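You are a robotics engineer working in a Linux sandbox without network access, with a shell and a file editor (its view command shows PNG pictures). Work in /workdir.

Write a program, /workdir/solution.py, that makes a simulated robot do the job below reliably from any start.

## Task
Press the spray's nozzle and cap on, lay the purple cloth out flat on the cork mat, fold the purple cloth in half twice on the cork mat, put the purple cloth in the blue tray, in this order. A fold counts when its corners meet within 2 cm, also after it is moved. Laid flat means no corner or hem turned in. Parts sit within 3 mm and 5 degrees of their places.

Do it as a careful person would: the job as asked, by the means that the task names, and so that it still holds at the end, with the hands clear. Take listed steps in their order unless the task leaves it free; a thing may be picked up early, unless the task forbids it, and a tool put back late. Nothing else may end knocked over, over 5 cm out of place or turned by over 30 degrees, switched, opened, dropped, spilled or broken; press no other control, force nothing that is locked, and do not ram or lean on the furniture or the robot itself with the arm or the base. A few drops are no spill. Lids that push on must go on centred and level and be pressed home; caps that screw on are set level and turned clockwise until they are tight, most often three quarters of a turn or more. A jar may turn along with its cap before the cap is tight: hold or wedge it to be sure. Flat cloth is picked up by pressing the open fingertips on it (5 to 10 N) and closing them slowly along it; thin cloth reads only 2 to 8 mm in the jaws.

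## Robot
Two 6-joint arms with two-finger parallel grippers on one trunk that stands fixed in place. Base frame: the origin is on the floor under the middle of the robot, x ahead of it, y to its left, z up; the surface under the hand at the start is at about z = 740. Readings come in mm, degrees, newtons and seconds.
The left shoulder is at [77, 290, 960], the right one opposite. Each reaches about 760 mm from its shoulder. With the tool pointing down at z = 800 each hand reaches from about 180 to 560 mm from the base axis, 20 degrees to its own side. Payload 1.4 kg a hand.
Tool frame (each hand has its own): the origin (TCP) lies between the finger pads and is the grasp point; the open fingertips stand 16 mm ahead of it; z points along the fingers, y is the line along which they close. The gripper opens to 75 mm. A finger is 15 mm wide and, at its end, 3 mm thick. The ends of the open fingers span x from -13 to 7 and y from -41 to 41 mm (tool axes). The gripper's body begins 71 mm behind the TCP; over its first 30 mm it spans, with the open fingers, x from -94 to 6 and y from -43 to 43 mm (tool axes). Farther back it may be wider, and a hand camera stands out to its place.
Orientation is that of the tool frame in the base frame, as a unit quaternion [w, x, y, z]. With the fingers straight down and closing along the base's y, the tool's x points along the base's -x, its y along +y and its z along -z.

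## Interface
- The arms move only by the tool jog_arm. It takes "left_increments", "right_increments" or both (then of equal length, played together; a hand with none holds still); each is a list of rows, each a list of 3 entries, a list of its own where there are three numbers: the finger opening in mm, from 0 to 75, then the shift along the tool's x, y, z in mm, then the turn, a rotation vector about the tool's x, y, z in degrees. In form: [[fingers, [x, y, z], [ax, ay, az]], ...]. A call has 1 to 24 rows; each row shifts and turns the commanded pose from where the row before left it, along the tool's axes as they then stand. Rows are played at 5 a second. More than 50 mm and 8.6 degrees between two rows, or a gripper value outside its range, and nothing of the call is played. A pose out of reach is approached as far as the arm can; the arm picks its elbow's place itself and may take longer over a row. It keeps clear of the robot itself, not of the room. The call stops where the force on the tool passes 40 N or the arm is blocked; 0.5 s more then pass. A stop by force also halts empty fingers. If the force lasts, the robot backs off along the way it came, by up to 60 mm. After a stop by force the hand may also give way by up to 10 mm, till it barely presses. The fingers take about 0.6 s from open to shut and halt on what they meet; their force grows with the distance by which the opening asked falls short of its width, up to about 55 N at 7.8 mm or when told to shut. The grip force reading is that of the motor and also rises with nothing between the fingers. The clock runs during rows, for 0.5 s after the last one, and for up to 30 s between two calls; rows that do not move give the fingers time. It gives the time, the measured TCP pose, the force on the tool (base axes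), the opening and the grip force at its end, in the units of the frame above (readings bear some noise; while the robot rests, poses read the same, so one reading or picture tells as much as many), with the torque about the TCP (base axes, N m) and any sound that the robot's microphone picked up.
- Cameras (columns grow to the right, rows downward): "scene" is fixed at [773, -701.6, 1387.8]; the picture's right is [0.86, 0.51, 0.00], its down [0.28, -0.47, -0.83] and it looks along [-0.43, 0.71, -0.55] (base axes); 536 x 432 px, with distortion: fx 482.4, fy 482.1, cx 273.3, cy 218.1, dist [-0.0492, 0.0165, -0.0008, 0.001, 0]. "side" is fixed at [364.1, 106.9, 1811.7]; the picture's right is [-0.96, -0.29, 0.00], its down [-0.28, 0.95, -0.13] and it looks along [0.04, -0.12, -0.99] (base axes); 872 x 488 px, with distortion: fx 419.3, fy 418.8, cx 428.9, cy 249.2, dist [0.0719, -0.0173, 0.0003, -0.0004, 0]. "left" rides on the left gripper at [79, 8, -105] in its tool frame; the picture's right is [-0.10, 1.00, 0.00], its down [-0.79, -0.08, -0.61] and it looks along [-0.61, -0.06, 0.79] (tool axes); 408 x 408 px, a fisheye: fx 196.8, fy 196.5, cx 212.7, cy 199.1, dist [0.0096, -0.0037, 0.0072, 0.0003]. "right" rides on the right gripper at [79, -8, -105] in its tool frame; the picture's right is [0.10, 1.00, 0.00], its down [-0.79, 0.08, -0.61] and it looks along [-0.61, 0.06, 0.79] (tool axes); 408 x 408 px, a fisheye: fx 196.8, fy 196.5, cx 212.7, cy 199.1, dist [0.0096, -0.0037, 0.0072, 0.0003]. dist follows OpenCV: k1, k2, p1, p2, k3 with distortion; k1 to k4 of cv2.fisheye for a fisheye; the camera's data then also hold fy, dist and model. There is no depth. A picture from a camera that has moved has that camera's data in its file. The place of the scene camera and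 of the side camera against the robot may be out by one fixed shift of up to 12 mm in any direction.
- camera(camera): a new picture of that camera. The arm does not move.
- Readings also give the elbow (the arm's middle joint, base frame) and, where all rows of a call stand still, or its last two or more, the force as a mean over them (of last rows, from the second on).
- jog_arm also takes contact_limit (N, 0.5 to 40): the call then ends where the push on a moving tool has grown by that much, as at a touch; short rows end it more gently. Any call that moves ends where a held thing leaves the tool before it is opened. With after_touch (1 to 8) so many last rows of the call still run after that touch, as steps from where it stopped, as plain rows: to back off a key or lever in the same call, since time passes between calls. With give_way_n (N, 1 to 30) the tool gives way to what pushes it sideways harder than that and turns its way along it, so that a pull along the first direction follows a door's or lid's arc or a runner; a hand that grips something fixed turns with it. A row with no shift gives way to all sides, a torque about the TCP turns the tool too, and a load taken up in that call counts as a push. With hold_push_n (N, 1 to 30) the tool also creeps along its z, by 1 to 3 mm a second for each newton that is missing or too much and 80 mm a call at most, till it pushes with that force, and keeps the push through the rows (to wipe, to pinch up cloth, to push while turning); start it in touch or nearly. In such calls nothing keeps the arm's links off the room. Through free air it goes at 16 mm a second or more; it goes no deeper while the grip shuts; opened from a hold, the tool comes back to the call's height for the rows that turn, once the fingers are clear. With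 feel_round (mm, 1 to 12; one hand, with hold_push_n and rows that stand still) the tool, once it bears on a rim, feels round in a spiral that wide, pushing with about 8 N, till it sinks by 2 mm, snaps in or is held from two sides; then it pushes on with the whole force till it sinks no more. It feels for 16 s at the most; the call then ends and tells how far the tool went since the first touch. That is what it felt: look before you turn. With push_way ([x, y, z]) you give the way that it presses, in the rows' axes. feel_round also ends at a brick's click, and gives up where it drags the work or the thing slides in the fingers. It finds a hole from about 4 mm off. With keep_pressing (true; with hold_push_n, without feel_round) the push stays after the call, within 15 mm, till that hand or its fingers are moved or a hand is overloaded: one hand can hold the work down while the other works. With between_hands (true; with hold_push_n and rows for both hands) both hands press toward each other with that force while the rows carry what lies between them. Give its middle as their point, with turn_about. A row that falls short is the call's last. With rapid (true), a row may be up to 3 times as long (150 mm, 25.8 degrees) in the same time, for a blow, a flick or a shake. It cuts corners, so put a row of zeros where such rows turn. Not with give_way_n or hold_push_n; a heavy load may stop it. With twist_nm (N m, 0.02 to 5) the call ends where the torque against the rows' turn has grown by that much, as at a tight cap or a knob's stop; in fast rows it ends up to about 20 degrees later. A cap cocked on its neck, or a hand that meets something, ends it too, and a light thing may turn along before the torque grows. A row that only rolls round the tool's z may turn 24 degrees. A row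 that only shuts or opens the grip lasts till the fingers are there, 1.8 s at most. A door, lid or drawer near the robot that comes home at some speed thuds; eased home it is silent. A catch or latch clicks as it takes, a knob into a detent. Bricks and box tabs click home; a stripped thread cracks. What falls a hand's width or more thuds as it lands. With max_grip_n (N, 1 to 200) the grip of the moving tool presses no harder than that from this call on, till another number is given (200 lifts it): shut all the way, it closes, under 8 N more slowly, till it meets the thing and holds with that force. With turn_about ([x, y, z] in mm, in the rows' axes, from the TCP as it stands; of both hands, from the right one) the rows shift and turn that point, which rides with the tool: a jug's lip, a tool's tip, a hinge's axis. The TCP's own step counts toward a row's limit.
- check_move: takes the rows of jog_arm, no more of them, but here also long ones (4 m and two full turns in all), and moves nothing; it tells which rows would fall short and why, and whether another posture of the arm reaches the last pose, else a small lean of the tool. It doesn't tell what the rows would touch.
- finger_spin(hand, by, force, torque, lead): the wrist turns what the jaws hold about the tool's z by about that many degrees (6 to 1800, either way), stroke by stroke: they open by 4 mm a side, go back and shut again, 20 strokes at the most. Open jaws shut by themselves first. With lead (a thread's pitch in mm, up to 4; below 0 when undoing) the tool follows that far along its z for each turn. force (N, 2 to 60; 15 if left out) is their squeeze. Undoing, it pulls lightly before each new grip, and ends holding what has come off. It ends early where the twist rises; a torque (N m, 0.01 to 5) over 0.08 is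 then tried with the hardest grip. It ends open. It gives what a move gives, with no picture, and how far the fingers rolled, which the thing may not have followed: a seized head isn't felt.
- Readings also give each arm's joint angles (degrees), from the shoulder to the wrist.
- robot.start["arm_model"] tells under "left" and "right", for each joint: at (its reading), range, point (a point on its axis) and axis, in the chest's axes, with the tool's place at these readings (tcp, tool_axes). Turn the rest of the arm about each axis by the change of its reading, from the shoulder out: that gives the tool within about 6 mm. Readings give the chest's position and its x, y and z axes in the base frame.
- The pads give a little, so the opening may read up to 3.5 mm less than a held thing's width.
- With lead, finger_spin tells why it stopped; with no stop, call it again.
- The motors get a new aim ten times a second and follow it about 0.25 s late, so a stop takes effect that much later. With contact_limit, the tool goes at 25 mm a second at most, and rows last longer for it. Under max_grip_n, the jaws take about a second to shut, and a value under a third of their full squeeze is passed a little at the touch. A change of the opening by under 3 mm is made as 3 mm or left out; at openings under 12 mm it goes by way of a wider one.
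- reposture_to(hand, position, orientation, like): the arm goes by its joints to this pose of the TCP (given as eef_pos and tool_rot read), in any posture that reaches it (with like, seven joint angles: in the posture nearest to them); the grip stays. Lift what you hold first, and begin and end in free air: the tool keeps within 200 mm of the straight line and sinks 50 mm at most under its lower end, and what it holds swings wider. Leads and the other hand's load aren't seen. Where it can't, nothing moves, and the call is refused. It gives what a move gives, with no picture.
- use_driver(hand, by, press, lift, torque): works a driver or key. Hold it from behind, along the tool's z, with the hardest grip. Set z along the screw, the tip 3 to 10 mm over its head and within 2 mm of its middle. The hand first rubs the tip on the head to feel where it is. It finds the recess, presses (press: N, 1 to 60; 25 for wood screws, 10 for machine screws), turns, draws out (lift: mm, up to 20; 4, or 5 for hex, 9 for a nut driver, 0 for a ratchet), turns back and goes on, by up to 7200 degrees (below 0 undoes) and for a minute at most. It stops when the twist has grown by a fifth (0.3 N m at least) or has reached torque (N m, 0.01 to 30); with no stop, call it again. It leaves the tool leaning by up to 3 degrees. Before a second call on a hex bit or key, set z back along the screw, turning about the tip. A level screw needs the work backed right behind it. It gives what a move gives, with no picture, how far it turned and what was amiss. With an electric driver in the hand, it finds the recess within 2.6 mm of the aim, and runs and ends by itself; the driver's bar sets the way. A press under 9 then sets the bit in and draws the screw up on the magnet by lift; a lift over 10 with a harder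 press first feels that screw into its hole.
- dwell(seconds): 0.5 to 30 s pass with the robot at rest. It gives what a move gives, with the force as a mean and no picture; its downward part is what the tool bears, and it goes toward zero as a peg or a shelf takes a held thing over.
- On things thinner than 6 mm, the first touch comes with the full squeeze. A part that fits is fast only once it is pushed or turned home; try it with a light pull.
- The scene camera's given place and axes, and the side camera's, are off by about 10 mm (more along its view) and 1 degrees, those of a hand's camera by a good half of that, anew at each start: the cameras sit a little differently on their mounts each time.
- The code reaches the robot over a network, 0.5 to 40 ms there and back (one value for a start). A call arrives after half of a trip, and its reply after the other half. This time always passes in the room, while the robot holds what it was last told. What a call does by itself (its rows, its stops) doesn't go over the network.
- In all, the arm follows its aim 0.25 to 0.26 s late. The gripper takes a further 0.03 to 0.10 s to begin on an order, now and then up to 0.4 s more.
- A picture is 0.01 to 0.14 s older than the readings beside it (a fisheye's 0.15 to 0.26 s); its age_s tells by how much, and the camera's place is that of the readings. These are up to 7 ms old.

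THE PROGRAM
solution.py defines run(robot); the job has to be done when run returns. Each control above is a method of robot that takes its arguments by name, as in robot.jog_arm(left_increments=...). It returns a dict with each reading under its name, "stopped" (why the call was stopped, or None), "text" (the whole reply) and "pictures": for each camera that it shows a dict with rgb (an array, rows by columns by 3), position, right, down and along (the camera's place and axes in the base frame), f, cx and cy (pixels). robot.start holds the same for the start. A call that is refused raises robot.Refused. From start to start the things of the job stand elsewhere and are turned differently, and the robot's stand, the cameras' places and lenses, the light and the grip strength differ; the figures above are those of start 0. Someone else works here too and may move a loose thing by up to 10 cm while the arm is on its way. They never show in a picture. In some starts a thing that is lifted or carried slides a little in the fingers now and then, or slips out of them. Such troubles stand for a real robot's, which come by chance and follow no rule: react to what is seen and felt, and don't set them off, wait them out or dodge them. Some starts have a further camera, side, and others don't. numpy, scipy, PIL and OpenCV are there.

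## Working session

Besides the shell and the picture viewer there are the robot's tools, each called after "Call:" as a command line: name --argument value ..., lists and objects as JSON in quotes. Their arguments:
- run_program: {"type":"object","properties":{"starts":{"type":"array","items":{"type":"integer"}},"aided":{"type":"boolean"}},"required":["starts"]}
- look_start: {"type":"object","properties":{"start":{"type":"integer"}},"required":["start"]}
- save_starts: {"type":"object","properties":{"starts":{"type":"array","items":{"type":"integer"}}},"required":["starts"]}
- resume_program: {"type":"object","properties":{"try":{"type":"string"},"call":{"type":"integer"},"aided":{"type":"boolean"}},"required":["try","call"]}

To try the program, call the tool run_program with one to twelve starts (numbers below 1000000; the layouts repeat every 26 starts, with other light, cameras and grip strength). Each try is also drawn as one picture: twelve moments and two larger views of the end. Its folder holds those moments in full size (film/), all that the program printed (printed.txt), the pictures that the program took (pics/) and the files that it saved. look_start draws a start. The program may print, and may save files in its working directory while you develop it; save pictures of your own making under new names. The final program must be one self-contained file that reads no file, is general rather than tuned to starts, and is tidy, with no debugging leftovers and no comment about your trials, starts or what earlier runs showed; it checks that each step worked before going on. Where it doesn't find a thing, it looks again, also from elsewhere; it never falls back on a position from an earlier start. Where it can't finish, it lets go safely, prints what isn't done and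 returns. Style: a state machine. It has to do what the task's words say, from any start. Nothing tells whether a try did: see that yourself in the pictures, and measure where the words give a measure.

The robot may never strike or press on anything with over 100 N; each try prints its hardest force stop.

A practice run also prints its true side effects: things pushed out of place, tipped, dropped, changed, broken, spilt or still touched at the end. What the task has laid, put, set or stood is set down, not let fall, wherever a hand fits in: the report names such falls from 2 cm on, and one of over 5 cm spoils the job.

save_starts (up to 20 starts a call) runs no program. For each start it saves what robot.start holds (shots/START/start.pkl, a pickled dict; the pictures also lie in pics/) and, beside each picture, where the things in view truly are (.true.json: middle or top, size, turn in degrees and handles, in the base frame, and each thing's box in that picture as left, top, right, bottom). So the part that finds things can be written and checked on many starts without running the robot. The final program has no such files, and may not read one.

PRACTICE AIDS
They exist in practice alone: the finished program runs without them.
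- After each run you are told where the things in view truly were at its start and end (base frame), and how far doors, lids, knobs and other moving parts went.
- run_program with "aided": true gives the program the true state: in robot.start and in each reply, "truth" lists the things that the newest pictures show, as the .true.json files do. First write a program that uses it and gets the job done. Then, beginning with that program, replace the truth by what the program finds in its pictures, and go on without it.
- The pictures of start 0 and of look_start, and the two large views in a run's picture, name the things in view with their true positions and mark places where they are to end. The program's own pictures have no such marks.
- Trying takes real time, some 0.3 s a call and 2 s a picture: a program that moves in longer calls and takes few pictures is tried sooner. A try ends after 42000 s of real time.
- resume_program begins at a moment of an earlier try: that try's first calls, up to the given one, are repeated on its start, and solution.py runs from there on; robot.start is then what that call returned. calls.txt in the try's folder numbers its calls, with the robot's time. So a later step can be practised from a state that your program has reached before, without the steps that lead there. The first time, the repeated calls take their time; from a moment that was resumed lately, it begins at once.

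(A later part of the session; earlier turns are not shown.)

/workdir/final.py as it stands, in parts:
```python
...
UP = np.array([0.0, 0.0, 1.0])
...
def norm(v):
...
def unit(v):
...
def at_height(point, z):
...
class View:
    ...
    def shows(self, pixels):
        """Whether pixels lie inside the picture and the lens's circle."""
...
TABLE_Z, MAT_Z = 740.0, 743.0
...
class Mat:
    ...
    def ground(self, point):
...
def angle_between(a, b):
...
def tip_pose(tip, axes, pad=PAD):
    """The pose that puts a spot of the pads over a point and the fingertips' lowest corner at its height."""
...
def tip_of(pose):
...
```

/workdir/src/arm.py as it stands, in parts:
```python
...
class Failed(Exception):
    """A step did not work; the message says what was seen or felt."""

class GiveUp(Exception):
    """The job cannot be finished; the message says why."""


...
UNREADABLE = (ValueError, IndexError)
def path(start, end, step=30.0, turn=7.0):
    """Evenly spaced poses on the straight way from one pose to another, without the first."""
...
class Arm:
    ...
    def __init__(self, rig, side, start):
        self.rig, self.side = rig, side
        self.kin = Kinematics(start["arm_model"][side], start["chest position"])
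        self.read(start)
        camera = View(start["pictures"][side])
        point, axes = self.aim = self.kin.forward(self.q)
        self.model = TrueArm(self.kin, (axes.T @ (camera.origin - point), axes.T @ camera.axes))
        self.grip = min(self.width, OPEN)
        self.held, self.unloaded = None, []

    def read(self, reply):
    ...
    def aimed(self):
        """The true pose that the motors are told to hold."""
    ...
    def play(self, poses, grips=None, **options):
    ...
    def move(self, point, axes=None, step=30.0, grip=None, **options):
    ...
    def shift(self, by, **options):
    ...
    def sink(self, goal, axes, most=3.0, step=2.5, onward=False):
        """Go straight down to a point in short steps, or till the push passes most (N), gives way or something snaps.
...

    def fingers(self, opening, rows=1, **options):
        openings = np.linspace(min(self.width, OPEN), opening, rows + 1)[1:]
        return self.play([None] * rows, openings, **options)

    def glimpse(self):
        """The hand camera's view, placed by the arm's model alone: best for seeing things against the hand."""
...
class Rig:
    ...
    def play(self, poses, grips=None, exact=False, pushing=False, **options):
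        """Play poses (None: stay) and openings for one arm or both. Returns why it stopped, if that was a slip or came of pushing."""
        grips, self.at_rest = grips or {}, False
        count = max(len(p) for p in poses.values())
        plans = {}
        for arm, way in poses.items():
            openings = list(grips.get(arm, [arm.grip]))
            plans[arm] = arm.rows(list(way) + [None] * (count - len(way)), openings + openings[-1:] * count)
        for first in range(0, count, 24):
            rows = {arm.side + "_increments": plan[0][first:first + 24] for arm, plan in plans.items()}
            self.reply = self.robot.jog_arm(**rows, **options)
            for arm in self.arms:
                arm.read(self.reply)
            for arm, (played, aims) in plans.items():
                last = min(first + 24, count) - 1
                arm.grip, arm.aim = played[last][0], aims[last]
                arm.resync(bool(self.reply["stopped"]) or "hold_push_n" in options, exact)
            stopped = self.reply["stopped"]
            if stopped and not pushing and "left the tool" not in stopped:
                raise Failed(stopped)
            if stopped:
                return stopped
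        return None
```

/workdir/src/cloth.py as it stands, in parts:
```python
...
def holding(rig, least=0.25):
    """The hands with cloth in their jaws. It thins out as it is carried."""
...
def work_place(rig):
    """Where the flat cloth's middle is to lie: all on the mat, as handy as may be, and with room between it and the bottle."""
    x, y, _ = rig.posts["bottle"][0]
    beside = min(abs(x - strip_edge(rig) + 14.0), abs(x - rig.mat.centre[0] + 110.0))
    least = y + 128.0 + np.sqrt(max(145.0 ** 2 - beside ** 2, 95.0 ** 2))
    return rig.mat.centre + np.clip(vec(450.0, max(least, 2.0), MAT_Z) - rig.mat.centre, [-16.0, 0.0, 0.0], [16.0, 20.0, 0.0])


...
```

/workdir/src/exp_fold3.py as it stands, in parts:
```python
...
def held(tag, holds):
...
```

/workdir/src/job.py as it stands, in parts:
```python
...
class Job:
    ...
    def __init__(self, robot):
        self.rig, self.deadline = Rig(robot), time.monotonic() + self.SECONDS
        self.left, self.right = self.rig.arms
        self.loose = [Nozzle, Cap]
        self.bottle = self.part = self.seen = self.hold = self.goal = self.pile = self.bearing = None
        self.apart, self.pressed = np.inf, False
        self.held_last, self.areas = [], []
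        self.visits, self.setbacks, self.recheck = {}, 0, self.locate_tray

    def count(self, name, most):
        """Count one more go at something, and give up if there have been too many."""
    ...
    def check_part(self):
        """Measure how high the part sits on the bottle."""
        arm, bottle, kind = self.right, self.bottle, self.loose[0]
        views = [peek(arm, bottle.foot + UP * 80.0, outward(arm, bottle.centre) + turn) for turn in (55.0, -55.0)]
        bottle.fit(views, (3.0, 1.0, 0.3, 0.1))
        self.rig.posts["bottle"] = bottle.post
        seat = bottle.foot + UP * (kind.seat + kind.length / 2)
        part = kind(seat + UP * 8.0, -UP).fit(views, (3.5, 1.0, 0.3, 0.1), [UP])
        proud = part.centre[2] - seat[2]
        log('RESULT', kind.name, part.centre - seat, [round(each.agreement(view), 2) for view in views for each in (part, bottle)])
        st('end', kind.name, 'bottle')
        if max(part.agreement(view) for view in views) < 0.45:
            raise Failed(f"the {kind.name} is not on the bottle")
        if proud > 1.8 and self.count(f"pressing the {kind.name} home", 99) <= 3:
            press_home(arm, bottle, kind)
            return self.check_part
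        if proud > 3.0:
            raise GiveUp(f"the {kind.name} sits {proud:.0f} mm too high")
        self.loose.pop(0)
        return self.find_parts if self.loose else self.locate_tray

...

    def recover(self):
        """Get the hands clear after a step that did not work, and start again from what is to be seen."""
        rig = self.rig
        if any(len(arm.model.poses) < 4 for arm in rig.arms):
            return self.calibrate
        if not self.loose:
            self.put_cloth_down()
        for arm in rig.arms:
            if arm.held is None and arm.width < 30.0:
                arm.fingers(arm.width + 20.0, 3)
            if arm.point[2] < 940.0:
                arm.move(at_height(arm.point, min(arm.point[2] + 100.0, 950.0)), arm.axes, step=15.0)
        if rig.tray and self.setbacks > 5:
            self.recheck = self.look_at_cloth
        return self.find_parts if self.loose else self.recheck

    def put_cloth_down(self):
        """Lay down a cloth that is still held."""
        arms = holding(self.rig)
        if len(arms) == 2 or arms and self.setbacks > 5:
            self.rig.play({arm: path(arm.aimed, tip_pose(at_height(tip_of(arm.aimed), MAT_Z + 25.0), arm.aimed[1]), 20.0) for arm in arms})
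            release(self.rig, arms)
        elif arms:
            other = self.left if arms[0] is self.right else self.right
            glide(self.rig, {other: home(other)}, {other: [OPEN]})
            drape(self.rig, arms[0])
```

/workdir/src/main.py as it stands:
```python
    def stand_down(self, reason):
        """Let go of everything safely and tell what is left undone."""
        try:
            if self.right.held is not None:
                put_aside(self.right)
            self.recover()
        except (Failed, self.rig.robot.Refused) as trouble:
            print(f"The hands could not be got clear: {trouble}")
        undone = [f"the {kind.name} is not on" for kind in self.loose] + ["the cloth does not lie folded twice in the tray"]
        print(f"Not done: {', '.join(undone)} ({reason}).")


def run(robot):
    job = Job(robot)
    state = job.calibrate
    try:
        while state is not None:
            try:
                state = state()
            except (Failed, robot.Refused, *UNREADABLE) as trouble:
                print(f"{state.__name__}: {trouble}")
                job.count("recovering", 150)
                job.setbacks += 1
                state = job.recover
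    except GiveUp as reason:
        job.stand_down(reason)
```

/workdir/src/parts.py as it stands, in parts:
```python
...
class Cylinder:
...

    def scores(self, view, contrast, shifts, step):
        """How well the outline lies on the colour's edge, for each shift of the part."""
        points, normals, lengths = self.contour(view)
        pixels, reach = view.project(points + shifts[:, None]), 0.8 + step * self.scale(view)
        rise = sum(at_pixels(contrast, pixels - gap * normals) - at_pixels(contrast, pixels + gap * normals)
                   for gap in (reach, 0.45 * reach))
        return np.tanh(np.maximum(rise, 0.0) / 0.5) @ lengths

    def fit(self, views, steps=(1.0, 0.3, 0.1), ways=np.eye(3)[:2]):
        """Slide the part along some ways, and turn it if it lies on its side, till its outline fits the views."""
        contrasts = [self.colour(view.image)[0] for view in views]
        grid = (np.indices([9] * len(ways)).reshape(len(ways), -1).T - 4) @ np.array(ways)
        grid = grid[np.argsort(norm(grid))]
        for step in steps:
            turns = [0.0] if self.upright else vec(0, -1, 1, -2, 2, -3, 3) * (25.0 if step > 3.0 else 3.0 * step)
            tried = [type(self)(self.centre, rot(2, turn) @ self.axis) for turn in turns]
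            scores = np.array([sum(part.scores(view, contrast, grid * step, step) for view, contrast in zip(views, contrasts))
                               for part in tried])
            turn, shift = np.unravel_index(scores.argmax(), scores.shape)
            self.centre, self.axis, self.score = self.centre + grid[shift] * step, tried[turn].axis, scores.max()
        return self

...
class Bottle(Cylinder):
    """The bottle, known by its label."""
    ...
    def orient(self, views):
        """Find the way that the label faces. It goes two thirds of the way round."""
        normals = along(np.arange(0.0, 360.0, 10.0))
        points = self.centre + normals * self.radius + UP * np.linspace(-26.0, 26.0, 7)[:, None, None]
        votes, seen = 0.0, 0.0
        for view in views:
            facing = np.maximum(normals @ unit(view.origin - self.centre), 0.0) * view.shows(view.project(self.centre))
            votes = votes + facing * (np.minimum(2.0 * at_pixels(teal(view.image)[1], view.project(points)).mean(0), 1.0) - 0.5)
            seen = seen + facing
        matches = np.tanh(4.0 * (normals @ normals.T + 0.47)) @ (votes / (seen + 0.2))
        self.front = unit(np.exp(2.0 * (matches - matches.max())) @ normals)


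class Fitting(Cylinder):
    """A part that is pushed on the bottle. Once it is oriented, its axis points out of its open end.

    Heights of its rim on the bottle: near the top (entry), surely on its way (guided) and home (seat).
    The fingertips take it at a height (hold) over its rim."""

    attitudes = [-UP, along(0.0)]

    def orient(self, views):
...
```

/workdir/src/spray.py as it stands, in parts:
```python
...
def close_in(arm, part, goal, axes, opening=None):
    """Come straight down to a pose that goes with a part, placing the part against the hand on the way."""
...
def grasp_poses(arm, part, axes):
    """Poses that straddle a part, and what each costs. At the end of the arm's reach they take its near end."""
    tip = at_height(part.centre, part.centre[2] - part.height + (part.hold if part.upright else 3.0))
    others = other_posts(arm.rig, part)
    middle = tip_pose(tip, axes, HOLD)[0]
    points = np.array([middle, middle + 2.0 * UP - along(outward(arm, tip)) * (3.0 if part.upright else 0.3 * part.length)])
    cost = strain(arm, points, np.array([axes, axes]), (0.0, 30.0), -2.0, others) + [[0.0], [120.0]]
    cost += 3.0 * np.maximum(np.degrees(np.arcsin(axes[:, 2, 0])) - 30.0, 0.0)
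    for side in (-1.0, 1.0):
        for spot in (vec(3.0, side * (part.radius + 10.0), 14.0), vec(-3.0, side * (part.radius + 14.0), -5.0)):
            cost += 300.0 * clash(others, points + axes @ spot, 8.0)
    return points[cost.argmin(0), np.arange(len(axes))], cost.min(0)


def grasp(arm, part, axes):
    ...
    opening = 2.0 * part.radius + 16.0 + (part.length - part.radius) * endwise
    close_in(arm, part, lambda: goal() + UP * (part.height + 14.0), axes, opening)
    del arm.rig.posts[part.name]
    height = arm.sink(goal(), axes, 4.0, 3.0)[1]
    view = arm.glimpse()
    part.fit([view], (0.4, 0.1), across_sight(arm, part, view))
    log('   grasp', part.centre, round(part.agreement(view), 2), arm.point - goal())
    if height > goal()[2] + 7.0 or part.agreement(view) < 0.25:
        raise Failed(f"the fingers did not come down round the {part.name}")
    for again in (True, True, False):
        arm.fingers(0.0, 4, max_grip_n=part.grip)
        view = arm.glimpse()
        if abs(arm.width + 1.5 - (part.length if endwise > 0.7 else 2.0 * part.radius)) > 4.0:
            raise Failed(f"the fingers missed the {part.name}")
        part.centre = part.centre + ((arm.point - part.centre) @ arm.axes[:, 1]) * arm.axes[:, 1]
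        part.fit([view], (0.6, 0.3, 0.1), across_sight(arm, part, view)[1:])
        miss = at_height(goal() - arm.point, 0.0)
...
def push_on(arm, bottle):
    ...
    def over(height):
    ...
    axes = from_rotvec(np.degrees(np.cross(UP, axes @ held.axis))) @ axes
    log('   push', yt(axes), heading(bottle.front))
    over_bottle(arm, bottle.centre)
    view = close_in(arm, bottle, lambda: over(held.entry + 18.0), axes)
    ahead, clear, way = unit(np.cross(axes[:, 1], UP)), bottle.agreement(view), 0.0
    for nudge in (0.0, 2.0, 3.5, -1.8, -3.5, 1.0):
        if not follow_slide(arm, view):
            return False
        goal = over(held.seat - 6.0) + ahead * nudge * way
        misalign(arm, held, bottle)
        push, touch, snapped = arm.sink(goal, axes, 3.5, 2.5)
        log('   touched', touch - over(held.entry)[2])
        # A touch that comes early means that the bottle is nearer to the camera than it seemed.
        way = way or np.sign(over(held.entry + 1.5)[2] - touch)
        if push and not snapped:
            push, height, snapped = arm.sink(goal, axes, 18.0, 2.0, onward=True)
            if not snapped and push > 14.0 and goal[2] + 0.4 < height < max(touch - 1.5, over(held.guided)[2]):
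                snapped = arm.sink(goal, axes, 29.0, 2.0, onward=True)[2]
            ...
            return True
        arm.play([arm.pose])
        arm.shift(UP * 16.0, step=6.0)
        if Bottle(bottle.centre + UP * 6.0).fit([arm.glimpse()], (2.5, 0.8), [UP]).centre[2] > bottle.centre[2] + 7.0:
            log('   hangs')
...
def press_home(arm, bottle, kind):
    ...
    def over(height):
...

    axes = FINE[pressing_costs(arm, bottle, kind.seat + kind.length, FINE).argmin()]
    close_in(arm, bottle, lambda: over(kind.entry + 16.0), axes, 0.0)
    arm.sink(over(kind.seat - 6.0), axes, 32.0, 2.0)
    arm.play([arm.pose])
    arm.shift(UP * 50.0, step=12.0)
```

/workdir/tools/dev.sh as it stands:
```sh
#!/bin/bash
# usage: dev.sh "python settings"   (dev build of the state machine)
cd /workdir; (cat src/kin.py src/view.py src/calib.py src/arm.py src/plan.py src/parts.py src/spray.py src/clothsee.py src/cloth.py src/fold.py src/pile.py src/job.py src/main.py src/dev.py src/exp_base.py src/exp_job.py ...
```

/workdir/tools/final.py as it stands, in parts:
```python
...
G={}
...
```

```bash
cd /workdir && python3 - <<'E'
def sub(f,a,b):
    s=open(f).read(); assert s.count(a)==1,(f,a,s.count(a)); open(f,'w').write(s.replace(a,b))
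P='src/parts.py'
sub(P,'''    def scores(self, view, contrast, shifts, step):''','''    def scores(self, view, contrast, shifts, step, front):''')
sub(P,'''        return np.tanh(np.maximum(rise, 0.0) / 0.5) @ lengths

    def fit(self, views, steps=(1.0, 0.3, 0.1), ways=np.eye(3)[:2]):
        """Slide the part along some ways, and turn it if it lies on its side, till its outline fits the views."""
''','''        return np.tanh(np.maximum(rise, 0.0) / 0.5) @ (lengths * ((points - self.centre) @ front > -0.2 * self.radius))

    def fit(self, views, steps=(1.0, 0.3, 0.1), ways=np.eye(3)[:2], front=(0.0, 0.0, 0.0)):
        """Slide the part along some ways, and turn it if it lies on its side, till its outline fits the views.

        With front, only the outline on that side counts."""
''')
sub(P,'grid * step, step) for view','grid * step, step, front) for view')
sub(P,'''        self.front = unit(np.exp(2.0 * (matches - matches.max())) @ normals)
''','''        self.front = unit(np.exp(2.0 * (matches - matches.max())) @ normals)

    def gauge(self, view):
        """Tell the bottle's distance by the label's size, which only a view from low down shows. Returns whether this one did."""
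        sight = unit(self.centre - view.origin)
        if sight[2] < -0.8 or self.front @ sight > 0.15:
            return False
        across = unit(np.cross(sight, UP))
        self.fit([view], (0.8, 0.4, 0.15), [3.0 * sight, across, 0.5 * np.cross(across, sight)], self.front)
        return True
''')
A='src/arm.py'
sub(A,'''class GiveUp(Exception):''','''class Blocked(Failed):
    """The robot stopped a move."""


class GiveUp(Exception):''')
sub(A,'raise Failed(stopped)','raise Blocked(stopped)')
sub(A,'self.held, self.unloaded = None, []','self.held, self.unloaded, self.hindered = None, [], []')
sub(A,'''    def fingers(self, opening''','''    def ease_off(self):
        """Take the push off the tool where it stands. The soft links give theirs back only by degrees."""
        for _ in range(2):
            self.move(*self.pose, exact=True, pushing=True)

    def fingers(self, opening''')
S='src/spray.py'
sub(S,'''    for side in (-1.0, 1.0):
        for spot in''','''    for place, posture in arm.hindered:
        cost += 250.0 * (norm(place - part.centre) < 15.0) * (angle_between(axes, posture) < 30.0)
    for side in (-1.0, 1.0):
        for spot in''')
sub(S,'''        raise Failed(f"the fingers did not come down''','''        arm.hindered.append((part.centre, axes))
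        raise Failed(f"the fingers did not come down''')
sub(S,'''        goal = over(held.seat - 6.0) + ahead * nudge * way
''','''        # Far out, the arm sags more than its model tells, and its tool swings outward at a touch.
        short = 1.2 if bottle.gauge(view) else 0.0
        goal = over(held.seat - 6.0) + ahead * (nudge * way - short)
''')
sub(S,'''        arm.play([arm.pose])
        arm.shift(UP * 16.0, step=6.0)
        if Bottle(bottle.centre + UP * 6.0).fit([arm.glimpse()], (2.5, 0.8), [UP]).centre[2] > bottle.centre[2] + 7.0:''','''        arm.ease_off()
        arm.shift(UP * 20.0, step=6.0)
        if Bottle(bottle.centre + UP * 8.0).fit([arm.glimpse()], (2.5, 0.8), [UP]).centre[2] > bottle.centre[2] + 9.0:''')
sub(S,'''    close_in(arm, bottle, lambda: over(kind.entry + 16.0), axes, 0.0)
    arm.sink(over(kind.seat - 6.0), axes, 32.0, 2.0)
    arm.play([arm.pose])''','''    bottle.gauge(close_in(arm, bottle, lambda: over(kind.entry + 16.0), axes, 0.0))
    arm.sink(over(kind.seat - 6.0), axes, 32.0, 2.0)
    arm.ease_off()''')
J='src/job.py'
sub(J,'''        arm, bottle, kind = self.right, self.bottle, self.loose[0]
''','''        arm, bottle, kind = self.right, self.bottle, self.loose[0]
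        bottle.centre = at_height(bottle.centre, self.rig.mat.ground(bottle.centre) + bottle.height)
''')
sub(J,'self.apart, self.pressed = np.inf, False','self.apart, self.pressed, self.blocked = np.inf, False, False')
sub(J,'''    def recover(self):''','''    def set_back(self, trouble):
        self.setbacks, self.blocked = self.setbacks + 1, isinstance(trouble, Blocked)
        self.count(*(("moving freely", 25) if self.blocked else ("recovering", 150)))
        return self.recover

    def recover(self):''')
sub(J,'''        """Lay down a cloth that is still held."""
        arms = holding(self.rig)
        if len(arms) == 2 or arms and self.setbacks > 5:
            self.rig.play({arm: path(arm.aimed, tip_pose(at_height(tip_of(arm.aimed), MAT_Z + 25.0), arm.aimed[1]), 20.0) for arm in arms})
''','''        """Lay down a cloth that is still held: on the mat if one hand can draw it there freely, else where it is."""
        arms = holding(self.rig)
        if len(arms) == 2 or arms and (self.blocked or self.setbacks > 5):
            low = {arm: tip_pose(at_height(tip_of(arm.pose), MAT_Z + 25.0), arm.aimed[1]) for arm in arms}
            self.rig.play({arm: path(arm.aimed, low[arm], 20.0) for arm in arms}, pushing=True)
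''')
sub(J,'''        try:
            if self.right.held is not None:''','''        self.blocked = True
        try:
            if self.right.held is not None:''')
sub(J,'except (Failed, self.rig.robot.Refused) as trouble:','except (Failed, self.rig.robot.Refused, *UNREADABLE) as trouble:')
sub('src/main.py','''                job.count("recovering", 150)
                job.setbacks += 1
                state = job.recover
''','''                state = job.set_back(trouble)
''')
sub('src/cloth.py','95.0 ** 2','115.0 ** 2')
E
grep -n "def angle_between" -A3 src/*.py | head -5; sed -n 22,42p src/exp_job.py; for s in 300 301 302 303 304 305 306 307 308 309 310 311; do echo -n "$s $(grep -ciE 'force|blocked' runs/148_start$s/printed.txt); "; done; tools/dev.sh "TMAX=330;STOP=('locate_tray',)"
```

```text
src/plan.py:23:def angle_between(a, b):
src/plan.py-24-    return np.degrees(np.arccos(np.clip(((a * b).sum((-1, -2)) - 1.0) / 2.0, -1.0, 1.0)))
src/plan.py-25-
src/plan.py-26-
--
        for i in range(99):
            try: os.mkdir(f'/tmp/var_{TAG}_s{i}'); G['SHUT']=SHUTS[i%len(SHUTS)]; log('SHUT',SHUT); break
            except FileExistsError: pass
    if not hasattr(job,'seen'):
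        job.seen=survey(job.rig) if not job.loose and name not in('look_at_cloth','fold_second') else None
    now=lambda: getattr(job.rig,'reply',{'t':0})['t']
    try:
        while state and state.__name__ not in STOP and (now()<G.get('TMAX',400) or MATTRUE[0] is None):
            log('STATE',state.__name__,now())
            try: state=state()
            except (Failed,w.Refused,*UNREADABLE) as e:
                log('FAILED',e,__import__('traceback').format_exc()*isinstance(e,UNREADABLE)); job.setbacks+=1; state=None if G.get('NOREC') else job.recover
            if state and state.__name__=='find_parts' and G.get('NOSPRAY'):
                job.loose=[]; job.bottle=Bottle(tw('bottle')-UP*13.5); state=job.locate_tray
            if state and state.__name__=='finish' and G.get('LOOP') and MATTRUE[0] is not None: log('DONE',now()); job.visits={}; state=job.start_over('again',job.open_square)
            if state and G.get('LOOP') and MATTRUE[0] is not None:
                if state.__name__=='take_end' and LAST.get('m1',0)>G.get('M1',24): state=job.start_over('miss1',job.open_strip)
                if state.__name__=='stow_cloth' and LAST.get('m2',0)>G.get('M2',36): state=job.start_over('miss2',job.open_square)
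            if state and state.__name__ in CHECK: checkpoint(state.__name__,(job,state.__name__))
    except GiveUp as e: job.stand_down(e)
    log('END',now(),job.visits,'wall',round(__import__('time').monotonic()-wall0))
300 0; 301 5; 302 0; 303 0; 304 1; 305 0; 306 130; 307 0; 308 0; 309 0; 310 0; 311 0; Traceback (most recent call last):
  File "<stdin>", line 88, in <module>
  File "<stdin>", line 2, in sub
AssertionError: ('src/job.py', '        try:\n            if self.right.held is not None:', 0)
```

```bash
cd /workdir && python3 - <<'E'
def sub(f,a,b):
    s=open(f).read(); assert s.count(a)==1,(f,a,s.count(a)); open(f,'w').write(s.replace(a,b))
J='src/main.py'
sub(J,'''        try:
            if self.right.held is not None:''','''        self.blocked = True
        try:
            if self.right.held is not None:''')
sub(J,'except (Failed, self.rig.robot.Refused) as trouble:','except (Failed, self.rig.robot.Refused, *UNREADABLE) as trouble:')
sub('src/main.py','''                job.count("recovering", 150)
                job.setbacks += 1
                state = job.recover
''','''                state = job.set_back(trouble)
''')
sub('src/cloth.py','95.0 ** 2','115.0 ** 2')
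sub('src/exp_job.py',"job.setbacks+=1; state=None if G.get('NOREC') else job.recover","state=None if G.get('NOREC') else job.set_back(e)")
E
tools/py tools/final.py; python3 -m pyflakes final.py 2>/dev/null | head; tools/dev.sh "TMAX=300;STOP=('locate_tray',)"
```

```text
lines 2507 PAR inlined 0 undefined set()
unused ['__init__']
long lines 0
```

Call:
run_program --starts '[19,45,71,149,123,49,101,127,309,32,92,27]' --aided true

```text
start 19: the program ran to its end; ended at 305 s after 284 calls; force stops 0; side effects: cl cap is still touched; picture: runs/150_start19/film.png
truly, at the start (base frame, mm): screen spray bottle middle [672.0, -320.0, 797.0], turned -100.0 degrees; black spray nozzle middle [499.0, -357.0, 748.0], turned 77.0 degrees; teal spray cap middle [400.0, -345.0, 753.0], turned -159.0 degrees; purple cloth middle [443.0, 279.0, 760.0], its own corners [[512.0, 337.0, 746.0], [509.0, 250.0, 741.0], [369.0, 229.0, 741.0], [363.0, 367.0, 741.0]], 28% lying open; cork mat top [488.0, -70.0, 743.0], turned -90.0 degrees; blue tray top [683.0, 260.0, 744.0], turned -90.0 degrees; new display middle [441.0, -456.0, 755.0], turned -90.0 degrees; cracked display middle [508.0, -607.0, 775.0], turned -90.0 degrees; small parts board middle [513.0, -456.0, 746.0], turned -90.0 degrees; blue keypad cover middle [508.0, -633.0, 777.0], turned -90.0 degrees
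truly, at the end (base frame, mm): screen spray bottle middle [668.0, -318.0, 797.0], turned -100.0 degrees; black spray nozzle middle [668.0, -318.0, 854.0], turned 47.0 degrees; teal spray cap middle [416.0, -176.0, 818.0], turned 110.0 degrees; purple cloth middle [443.0, 279.0, 760.0], its own corners [[512.0, 337.0, 746.0], [509.0, 250.0, 741.0], [369.0, 229.0, 741.0], [363.0, 367.0, 741.0]], 28% lying open; cork mat top [488.0, -70.0, 743.0], turned -90.0 degrees; blue tray top [683.0, 260.0, 744.0], turned -90.0 degrees; new display middle [441.0, -456.0, 755.0], turned -90.0 degrees; small parts board middle [513.0, -456.0, 746.0], turned -90.0 degrees; cracked display middle [508.0, -607.0, 775.0], turned -90.0 degrees

start 45: the program ran to its end; ended at 317 s after 288 calls; force stops 0; side effects: cl cap is still touched; picture: runs/150_start45/film.png
truly, at the start (base frame, mm): screen spray bottle middle [672.0, -320.0, 797.0], turned -100.0 degrees; black spray nozzle middle [499.0, -357.0, 748.0], turned 77.0 degrees; teal spray cap middle [400.0, -345.0, 753.0], turned -159.0 degrees; purple cloth middle [443.0, 279.0, 760.0], its own corners [[512.0, 337.0, 746.0], [509.0, 250.0, 741.0], [369.0, 229.0, 741.0], [363.0, 367.0, 741.0]], 28% lying open; cork mat top [488.0, -70.0, 743.0], turned -90.0 degrees; blue tray top [683.0, 260.0, 744.0], turned -90.0 degrees; new display middle [441.0, -456.0, 755.0], turned -90.0 degrees; steel display retainer middle [508.0, -607.0, 775.0], turned -90.0 degrees; cracked display middle [508.0, -607.0, 775.0], turned -90.0 degrees; small parts board middle [513.0, -456.0, 746.0], turned -90.0 degrees; blue keypad cover middle [508.0, -633.0, 777.0], turned -90.0 degrees
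truly, at the end (base frame, mm): screen spray bottle middle [670.0, -320.0, 797.0], turned -99.0 degrees; black spray nozzle middle [670.0, -320.0, 854.0], turned 61.0 degrees; teal spray cap middle [390.0, -145.0, 818.0], turned 120.0 degrees; purple cloth middle [443.0, 279.0, 760.0], its own corners [[512.0, 337.0, 746.0], [509.0, 250.0, 741.0], [369.0, 229.0, 741.0], [363.0, 367.0, 741.0]], 28% lying open; cork mat top [488.0, -70.0, 743.0], turned -90.0 degrees; blue tray top [683.0, 260.0, 744.0], turned -90.0 degrees; new display middle [441.0, -456.0, 755.0], turned -90.0 degrees; small parts board middle [513.0, -456.0, 746.0], turned -90.0 degrees

start 71: the program ran to its end; ended at 303 s after 278 calls; force stops 0; side effects: none; picture: runs/150_start71/film.png
truly, at the start (base frame, mm): screen spray bottle middle [672.0, -320.0, 797.0], turned -100.0 degrees; black spray nozzle middle [499.0, -357.0, 748.0], turned 77.0 degrees; teal spray cap middle [400.0, -345.0, 753.0], turned -159.0 degrees; purple cloth middle [443.0, 279.0, 760.0], its own corners [[512.0, 337.0, 746.0], [509.0, 250.0, 741.0], [369.0, 229.0, 741.0], [363.0, 367.0, 741.0]], 28% lying open; cork mat top [488.0, -70.0, 743.0], turned -90.0 degrees; blue tray top [683.0, 260.0, 744.0], turned -90.0 degrees; new display middle [441.0, -456.0, 755.0], turned -90.0 degrees; cracked display middle [508.0, -607.0, 775.0], turned -90.0 degrees; small parts board middle [513.0, -456.0, 746.0], turned -90.0 degrees; blue keypad cover middle [508.0, -633.0, 777.0], turned -90.0 degrees
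truly, at the end (base frame, mm): screen spray bottle middle [672.0, -320.0, 797.0], turned -100.0 degrees; black spray nozzle middle [432.0, -340.0, 748.0], turned 71.0 degrees; teal spray cap middle [400.0, -345.0, 753.0], turned -159.0 degrees; purple cloth middle [443.0, 279.0, 760.0], its own corners [[512.0, 337.0, 746.0], [509.0, 250.0, 741.0], [369.0, 229.0, 741.0], [363.0, 367.0, 741.0]], 28% lying open; cork mat top [488.0, -70.0, 743.0], turned -90.0 degrees; blue tray top [683.0, 260.0, 744.0], turned -90.0 degrees; new display middle [441.0, -456.0, 755.0], turned -90.0 degrees; small parts board middle [513.0, -456.0, 746.0], turned -90.0 degrees; cracked display middle [508.0, -607.0, 775.0], turned -90.0 degrees; blue keypad cover middle [508.0, -633.0, 777.0], turned -90.0 degrees; keypad cellphone leaflet middle [747.0, -633.0, 873.0], turned -90.0 degrees

start 149: the program ran to its end; ended at 302 s after 279 calls; force stops 0; side effects: cl cap is still touched; picture: runs/150_start149/film.png
truly, at the start (base frame, mm): screen spray bottle middle [672.0, -320.0, 797.0], turned -100.0 degrees; black spray nozzle middle [499.0, -357.0, 748.0], turned 77.0 degrees; teal spray cap middle [400.0, -345.0, 753.0], turned -159.0 degrees; purple cloth middle [443.0, 279.0, 760.0], its own corners [[512.0, 337.0, 746.0], [509.0, 250.0, 741.0], [369.0, 229.0, 741.0], [363.0, 367.0, 741.0]], 28% lying open; cork mat top [488.0, -70.0, 743.0], turned -90.0 degrees; blue tray top [683.0, 260.0, 744.0], turned -90.0 degrees; new display middle [441.0, -456.0, 755.0], turned -90.0 degrees; cracked display middle [508.0, -607.0, 775.0], turned -90.0 degrees; small parts board middle [513.0, -456.0, 746.0], turned -90.0 degrees; blue keypad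 cover middle [508.0, -633.0, 777.0], turned -90.0 degrees
truly, at the end (base frame, mm): screen spray bottle middle [673.0, -320.0, 797.0], turned -98.0 degrees; black spray nozzle middle [673.0, -320.0, 854.0], turned 111.0 degrees; teal spray cap middle [394.0, -175.0, 816.0], turned 120.0 degrees; purple cloth middle [443.0, 279.0, 760.0], its own corners [[512.0, 337.0, 746.0], [509.0, 250.0, 741.0], [369.0, 229.0, 741.0], [363.0, 367.0, 741.0]], 28% lying open; cork mat top [488.0, -70.0, 743.0], turned -90.0 degrees; blue tray top [683.0, 260.0, 744.0], turned -90.0 degrees; new display middle [441.0, -456.0, 755.0], turned -90.0 degrees; small parts board middle [513.0, -456.0, 746.0], turned -90.0 degrees

start 123: the program ran to its end; ended at 287 s after 258 calls; force stops 0; side effects: none; picture: runs/150_start123/film.png
truly, at the start (base frame, mm): screen spray bottle middle [672.0, -320.0, 797.0], turned -100.0 degrees; black spray nozzle middle [499.0, -357.0, 748.0], turned 77.0 degrees; teal spray cap middle [400.0, -345.0, 753.0], turned -159.0 degrees; purple cloth middle [443.0, 279.0, 760.0], its own corners [[512.0, 337.0, 746.0], [509.0, 250.0, 741.0], [369.0, 229.0, 741.0], [363.0, 367.0, 741.0]], 28% lying open; cork mat top [488.0, -70.0, 743.0], turned -90.0 degrees; blue tray top [683.0, 260.0, 744.0], turned -90.0 degrees; new display middle [441.0, -456.0, 755.0], turned -90.0 degrees; cracked display middle [508.0, -607.0, 775.0], turned -90.0 degrees; small parts board middle [513.0, -456.0, 746.0], turned -90.0 degrees; blue keypad cover middle [508.0, -633.0, 777.0], turned -90.0 degrees
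truly, at the end (base frame, mm): screen spray bottle middle [673.0, -321.0, 797.0], turned -99.0 degrees; black spray nozzle middle [673.0, -321.0, 854.0], turned 47.0 degrees; teal spray cap middle [673.0, -321.0, 850.0], turned 73.0 degrees; purple cloth middle [443.0, 279.0, 760.0], its own corners [[512.0, 337.0, 746.0], [509.0, 250.0, 741.0], [369.0, 229.0, 741.0], [363.0, 367.0, 741.0]], 28% lying open; cork mat top [488.0, -70.0, 743.0], turned -90.0 degrees; blue tray top [683.0, 260.0, 744.0], turned -90.0 degrees; small parts board middle [513.0, -456.0, 746.0], turned -90.0 degrees; new display middle [441.0, -456.0, 755.0], turned -90.0 degrees; cracked display middle [508.0, -607.0, 775.0], turned -90.0 degrees; keypad cellphone leaflet middle [747.0, -633.0, 873.0], turned -90.0 degrees; blue keypad cover middle [508.0, -633.0, 777.0], turned -90.0 degrees

start 49: the program ran to its end; ended at 303 s after 257 calls; force stops 0; side effects: none; picture: runs/150_start49/film.png
truly, at the start (base frame, mm): screen spray bottle middle [651.0, -265.0, 797.0], turned -25.0 degrees; black spray nozzle middle [417.0, -266.0, 748.0], turned 79.0 degrees; teal spray cap middle [362.0, -373.0, 753.0], turned -176.0 degrees; purple cloth middle [456.0, 296.0, 758.0], its own corners [[540.0, 304.0, 741.0], [505.0, 225.0, 747.0], [371.0, 290.0, 741.0], [473.0, 379.0, 744.0]], 26% lying open; cork mat top [488.0, -20.0, 743.0], turned -90.0 degrees; blue tray top [683.0, 310.0, 744.0], turned -90.0 degrees; new display middle [441.0, -406.0, 755.0], turned -90.0 degrees; cracked display middle [508.0, -557.0, 775.0], turned -90.0 degrees; blue keypad cover middle [508.0, -583.0, 777.0], turned -90.0 degrees; small parts board middle [513.0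, -406.0, 746.0], turned -90.0 degrees
truly, at the end (base frame, mm): screen spray bottle middle [652.0, -266.0, 797.0], turned -25.0 degrees; black spray nozzle middle [652.0, -266.0, 854.0], turned 93.0 degrees; teal spray cap middle [652.0, -266.0, 850.0], turned 105.0 degrees; purple cloth middle [456.0, 296.0, 758.0], its own corners [[540.0, 304.0, 741.0], [505.0, 225.0, 747.0], [371.0, 290.0, 741.0], [473.0, 379.0, 744.0]], 26% lying open; cork mat top [488.0, -20.0, 743.0], turned -90.0 degrees; blue tray top [683.0, 310.0, 744.0], turned -90.0 degrees; small parts board middle [513.0, -406.0, 746.0], turned -90.0 degrees; new display middle [441.0, -406.0, 755.0], turned -87.0 degrees; cracked display middle [508.0, -557.0, 775.0], turned -90.0 degrees; keypad cellphone leaflet middle [747.0, -583.0, 873.0], turned -90.0 degrees; blue keypad cover middle [508.0, -583.0, 777.0], turned -90.0 degrees

start 101: the program ran to its end; ended at 283 s after 254 calls; force stops 0; side effects: none; picture: runs/150_start101/film.png
truly, at the start (base frame, mm): screen spray bottle middle [651.0, -265.0, 797.0], turned -25.0 degrees; black spray nozzle middle [417.0, -266.0, 748.0], turned 79.0 degrees; teal spray cap middle [362.0, -373.0, 753.0], turned -176.0 degrees; purple cloth middle [456.0, 296.0, 758.0], its own corners [[540.0, 304.0, 741.0], [505.0, 225.0, 747.0], [371.0, 290.0, 741.0], [473.0, 379.0, 744.0]], 26% lying open; cork mat top [488.0, -20.0, 743.0], turned -90.0 degrees; blue tray top [683.0, 310.0, 744.0], turned -90.0 degrees; new display middle [441.0, -406.0, 755.0], turned -90.0 degrees; cracked display middle [508.0, -557.0, 775.0], turned -90.0 degrees; blue keypad cover middle [508.0, -583.0, 777.0], turned -90.0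 degrees; small parts board middle [513.0, -406.0, 746.0], turned -90.0 degrees
truly, at the end (base frame, mm): screen spray bottle middle [654.0, -266.0, 797.0], turned -26.0 degrees; black spray nozzle middle [654.0, -266.0, 854.0], turned 93.0 degrees; teal spray cap middle [654.0, -266.0, 850.0], turned 72.0 degrees; purple cloth middle [456.0, 296.0, 758.0], its own corners [[540.0, 304.0, 741.0], [505.0, 225.0, 747.0], [371.0, 290.0, 741.0], [473.0, 379.0, 744.0]], 26% lying open; cork mat top [488.0, -20.0, 743.0], turned -90.0 degrees; blue tray top [683.0, 310.0, 744.0], turned -90.0 degrees; small parts board middle [513.0, -406.0, 746.0], turned -90.0 degrees; new display middle [441.0, -406.0, 755.0], turned -90.0 degrees; cracked display middle [508.0, -557.0, 775.0], turned -90.0 degrees; keypad cellphone leaflet middle [747.0, -583.0, 873.0], turned -90.0 degrees; blue keypad cover middle [508.0, -583.0, 777.0], turned -90.0 degrees

start 127: the program ran to its end; ended at 292 s after 252 calls; force stops 0; side effects: none; picture: runs/150_start127/film.png
truly, at the start (base frame, mm): screen spray bottle middle [651.0, -265.0, 797.0], turned -25.0 degrees; black spray nozzle middle [417.0, -266.0, 748.0], turned 79.0 degrees; teal spray cap middle [362.0, -373.0, 753.0], turned -176.0 degrees; purple cloth middle [456.0, 296.0, 758.0], its own corners [[540.0, 304.0, 741.0], [505.0, 225.0, 747.0], [371.0, 290.0, 741.0], [473.0, 379.0, 744.0]], 26% lying open; cork mat top [488.0, -20.0, 743.0], turned -90.0 degrees; blue tray top [683.0, 310.0, 744.0], turned -90.0 degrees; new display middle [441.0, -406.0, 755.0], turned -90.0 degrees; steel display retainer middle [508.0, -557.0, 775.0], turned -90.0 degrees; cracked display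 middle [508.0, -557.0, 775.0], turned -90.0 degrees; blue keypad cover middle [508.0, -583.0, 777.0], turned -90.0 degrees; small parts board middle [513.0, -406.0, 746.0], turned -90.0 degrees
truly, at the end (base frame, mm): screen spray bottle middle [651.0, -264.0, 797.0], turned -25.0 degrees; black spray nozzle middle [651.0, -264.0, 855.0], turned 83.0 degrees; teal spray cap middle [651.0, -264.0, 850.0], turned 72.0 degrees; purple cloth middle [456.0, 296.0, 758.0], its own corners [[540.0, 304.0, 741.0], [505.0, 225.0, 747.0], [371.0, 290.0, 741.0], [473.0, 379.0, 744.0]], 26% lying open; cork mat top [488.0, -20.0, 743.0], turned -90.0 degrees; blue tray top [683.0, 310.0, 744.0], turned -90.0 degrees; small parts board middle [513.0, -406.0, 746.0], turned -90.0 degrees; new display middle [441.0, -406.0, 755.0], turned -90.0 degrees; steel display retainer middle [508.0, -557.0, 775.0], turned -90.0 degrees; cracked display middle [508.0, -557.0, 775.0], turned -90.0 degrees; keypad cellphone leaflet middle [747.0, -583.0, 873.0], turned -90.0 degrees; blue keypad cover middle [508.0, -583.0, 777.0], turned -90.0 degrees

start 309: the program ran to its end; ended at 305 s after 271 calls; force stops 0; side effects: none; picture: runs/150_start309/film.png
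truly, at the start (base frame, mm): screen spray bottle middle [651.0, -265.0, 797.0], turned -25.0 degrees; black spray nozzle middle [417.0, -266.0, 748.0], turned 79.0 degrees; teal spray cap middle [362.0, -373.0, 753.0], turned -176.0 degrees; purple cloth middle [456.0, 296.0, 758.0], its own corners [[540.0, 304.0, 741.0], [505.0, 225.0, 747.0], [371.0, 290.0, 741.0], [473.0, 379.0, 744.0]], 26% lying open; cork mat top [488.0, -20.0, 743.0], turned -90.0 degrees; blue tray top [683.0, 310.0, 744.0], turned -90.0 degrees; new display middle [441.0, -406.0, 755.0], turned -90.0 degrees; steel display retainer middle [508.0, -557.0, 775.0], turned -90.0 degrees; cracked display middle [508.0, -557.0, 775.0], turned -90.0 degrees; blue keypad cover middle [508.0, -583.0, 777.0], turned -90.0 degrees; small parts board middle [513.0, -406.0, 746.0], turned -90.0 degrees
truly, at the end (base frame, mm): screen spray bottle middle [651.0, -265.0, 797.0], turned -26.0 degrees; black spray nozzle middle [651.0, -265.0, 854.0], turned 71.0 degrees; teal spray cap middle [472.0, -192.0, 756.0], turned 120.0 degrees; purple cloth middle [456.0, 296.0, 758.0], its own corners [[540.0, 304.0, 741.0], [505.0, 225.0, 747.0], [371.0, 290.0, 741.0], [473.0, 379.0, 744.0]], 26% lying open; cork mat top [488.0, -20.0, 743.0], turned -90.0 degrees; blue tray top [683.0, 310.0, 744.0], turned -90.0 degrees; small parts board middle [513.0, -406.0, 746.0], turned -90.0 degrees; new display middle [441.0, -406.0, 755.0], turned -90.0 degrees; keypad cellphone leaflet middle [747.0, -583.0, 873.0], turned -90.0 degrees; steel display retainer middle [508.0, -557.0, 775.0], turned -90.0 degrees; cracked display middle [508.0, -557.0, 775.0], turned -90.0 degrees; blue keypad cover middle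 [508.0, -583.0, 777.0], turned -90.0 degrees

start 32: the program ran to its end; ended at 282 s after 252 calls; force stops 0; side effects: none; picture: runs/150_start32/film.png
truly, at the start (base frame, mm): screen spray bottle middle [599.0, -309.0, 797.0], turned 13.0 degrees; black spray nozzle middle [357.0, -319.0, 748.0], turned -60.0 degrees; teal spray cap middle [430.0, -328.0, 753.0], turned -111.0 degrees; purple cloth middle [398.0, 292.0, 759.0], its own corners [[478.0, 321.0, 741.0], [451.0, 239.0, 742.0], [314.0, 256.0, 741.0], [339.0, 386.0, 741.0]], 28% lying open; cork mat top [438.0, -70.0, 743.0], turned -90.0 degrees; blue tray top [633.0, 260.0, 744.0], turned -90.0 degrees; new display middle [391.0, -456.0, 755.0], turned -90.0 degrees; cracked display middle [458.0, -607.0, 775.0], turned -90.0 degrees; small parts board middle [463.0, -456.0, 746.0], turned -90.0 degrees; blue keypad cover middle [458.0, -633.0, 777.0], turned -90.0 degrees
truly, at the end (base frame, mm): screen spray bottle middle [604.0, -307.0, 797.0], turned 13.0 degrees; black spray nozzle middle [604.0, -307.0, 854.0], turned -49.0 degrees; teal spray cap middle [604.0, -307.0, 850.0], turned 108.0 degrees; purple cloth middle [398.0, 292.0, 759.0], its own corners [[478.0, 321.0, 741.0], [451.0, 239.0, 742.0], [314.0, 256.0, 741.0], [339.0, 386.0, 741.0]], 28% lying open; cork mat top [438.0, -70.0, 743.0], turned -90.0 degrees; blue tray top [633.0, 260.0, 744.0], turned -90.0 degrees; small parts board middle [463.0, -456.0, 746.0], turned -90.0 degrees; new display middle [391.0, -456.0, 755.0], turned -90.0 degrees; cracked display middle [458.0, -607.0, 775.0], turned -90.0 degrees; keypad cellphone leaflet middle [697.0, -633.0, 873.0], turned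 -90.0 degrees; blue keypad cover middle [458.0, -633.0, 777.0], turned -90.0 degrees; blue tray middle [633.0, 260.0, 755.0], turned -90.0 degrees

start 92: the program ran to its end; ended at 304 s after 269 calls; force stops 0; side effects: none; picture: runs/150_start92/film.png
truly, at the start (base frame, mm): screen spray bottle middle [409.0, -350.0, 797.0], turned 107.0 degrees; black spray nozzle middle [627.0, -317.0, 748.0], turned -90.0 degrees; teal spray cap middle [512.0, -310.0, 753.0], turned -104.0 degrees; purple cloth middle [468.0, 234.0, 758.0], its own corners [[550.0, 239.0, 741.0], [497.0, 161.0, 742.0], [394.0, 242.0, 741.0], [462.0, 338.0, 741.0]], 26% lying open; cork mat top [538.0, -70.0, 743.0], turned -90.0 degrees; blue tray top [733.0, 260.0, 744.0], turned -90.0 degrees; new display middle [491.0, -456.0, 755.0], turned -90.0 degrees; cracked display middle [558.0, -607.0, 775.0], turned -90.0 degrees; small parts board middle [563.0, -456.0, 746.0], turned -90.0 degrees; blue keypad cover middle [558.0, -633.0, 777.0], turned -90.0 degrees
truly, at the end (base frame, mm): screen spray bottle middle [409.0, -350.0, 797.0], turned 107.0 degrees; black spray nozzle middle [408.0, -351.0, 855.0], turned 179.0 degrees; teal spray cap middle [409.0, -350.0, 850.0], turned -24.0 degrees; purple cloth middle [468.0, 234.0, 758.0], its own corners [[550.0, 239.0, 741.0], [497.0, 161.0, 742.0], [394.0, 242.0, 741.0], [462.0, 338.0, 741.0]], 26% lying open; cork mat top [538.0, -70.0, 743.0], turned -90.0 degrees; blue tray top [733.0, 260.0, 744.0], turned -90.0 degrees; new display middle [491.0, -456.0, 755.0], turned -90.0 degrees; small parts board middle [563.0, -456.0, 746.0], turned -90.0 degrees; cracked display middle [558.0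, -607.0, 775.0], turned -90.0 degrees; blue keypad cover middle [558.0, -633.0, 777.0], turned -90.0 degrees

start 27: the program ran to its end; ended at 321 s after 284 calls; force stops 0; side effects: none; picture: runs/150_start27/film.png
truly, at the start (base frame, mm): screen spray bottle middle [488.0, -296.0, 797.0], turned 156.0 degrees; black spray nozzle middle [517.0, -355.0, 748.0], turned 59.0 degrees; teal spray cap middle [403.0, -334.0, 753.0], turned -171.0 degrees; purple cloth middle [457.0, 277.0, 761.0], its own corners [[535.0, 284.0, 752.0], [496.0, 222.0, 741.0], [389.0, 252.0, 741.0], [397.0, 376.0, 741.0]], 30% lying open; cork mat top [538.0, -70.0, 743.0], turned -90.0 degrees; blue tray top [733.0, 260.0, 744.0], turned -90.0 degrees; new display middle [491.0, -456.0, 755.0], turned -90.0 degrees; cracked display middle [558.0, -607.0, 775.0], turned -90.0 degrees; small parts board middle [563.0, -456.0, 746.0], turned -90.0 degrees; blue keypad cover middle [558.0, -633.0, 777.0], turned -90.0 degrees
truly, at the end (base frame, mm): screen spray bottle middle [488.0, -298.0, 797.0], turned 156.0 degrees; black spray nozzle middle [488.0, -298.0, 854.0], turned 64.0 degrees; teal spray cap middle [488.0, -298.0, 850.0], turned 33.0 degrees; purple cloth middle [457.0, 277.0, 761.0], its own corners [[535.0, 284.0, 752.0], [496.0, 222.0, 741.0], [389.0, 252.0, 741.0], [397.0, 376.0, 741.0]], 30% lying open; cork mat top [538.0, -70.0, 743.0], turned -90.0 degrees; blue tray top [733.0, 260.0, 744.0], turned -90.0 degrees; new display middle [491.0, -456.0, 755.0], turned -90.0 degrees; small parts board middle [563.0, -456.0, 746.0], turned -90.0 degrees; cracked display middle [558.0, -607.0, 775.0], turned -90.0 degrees;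 blue keypad cover middle [558.0, -633.0, 777.0], turned -90.0 degrees
```

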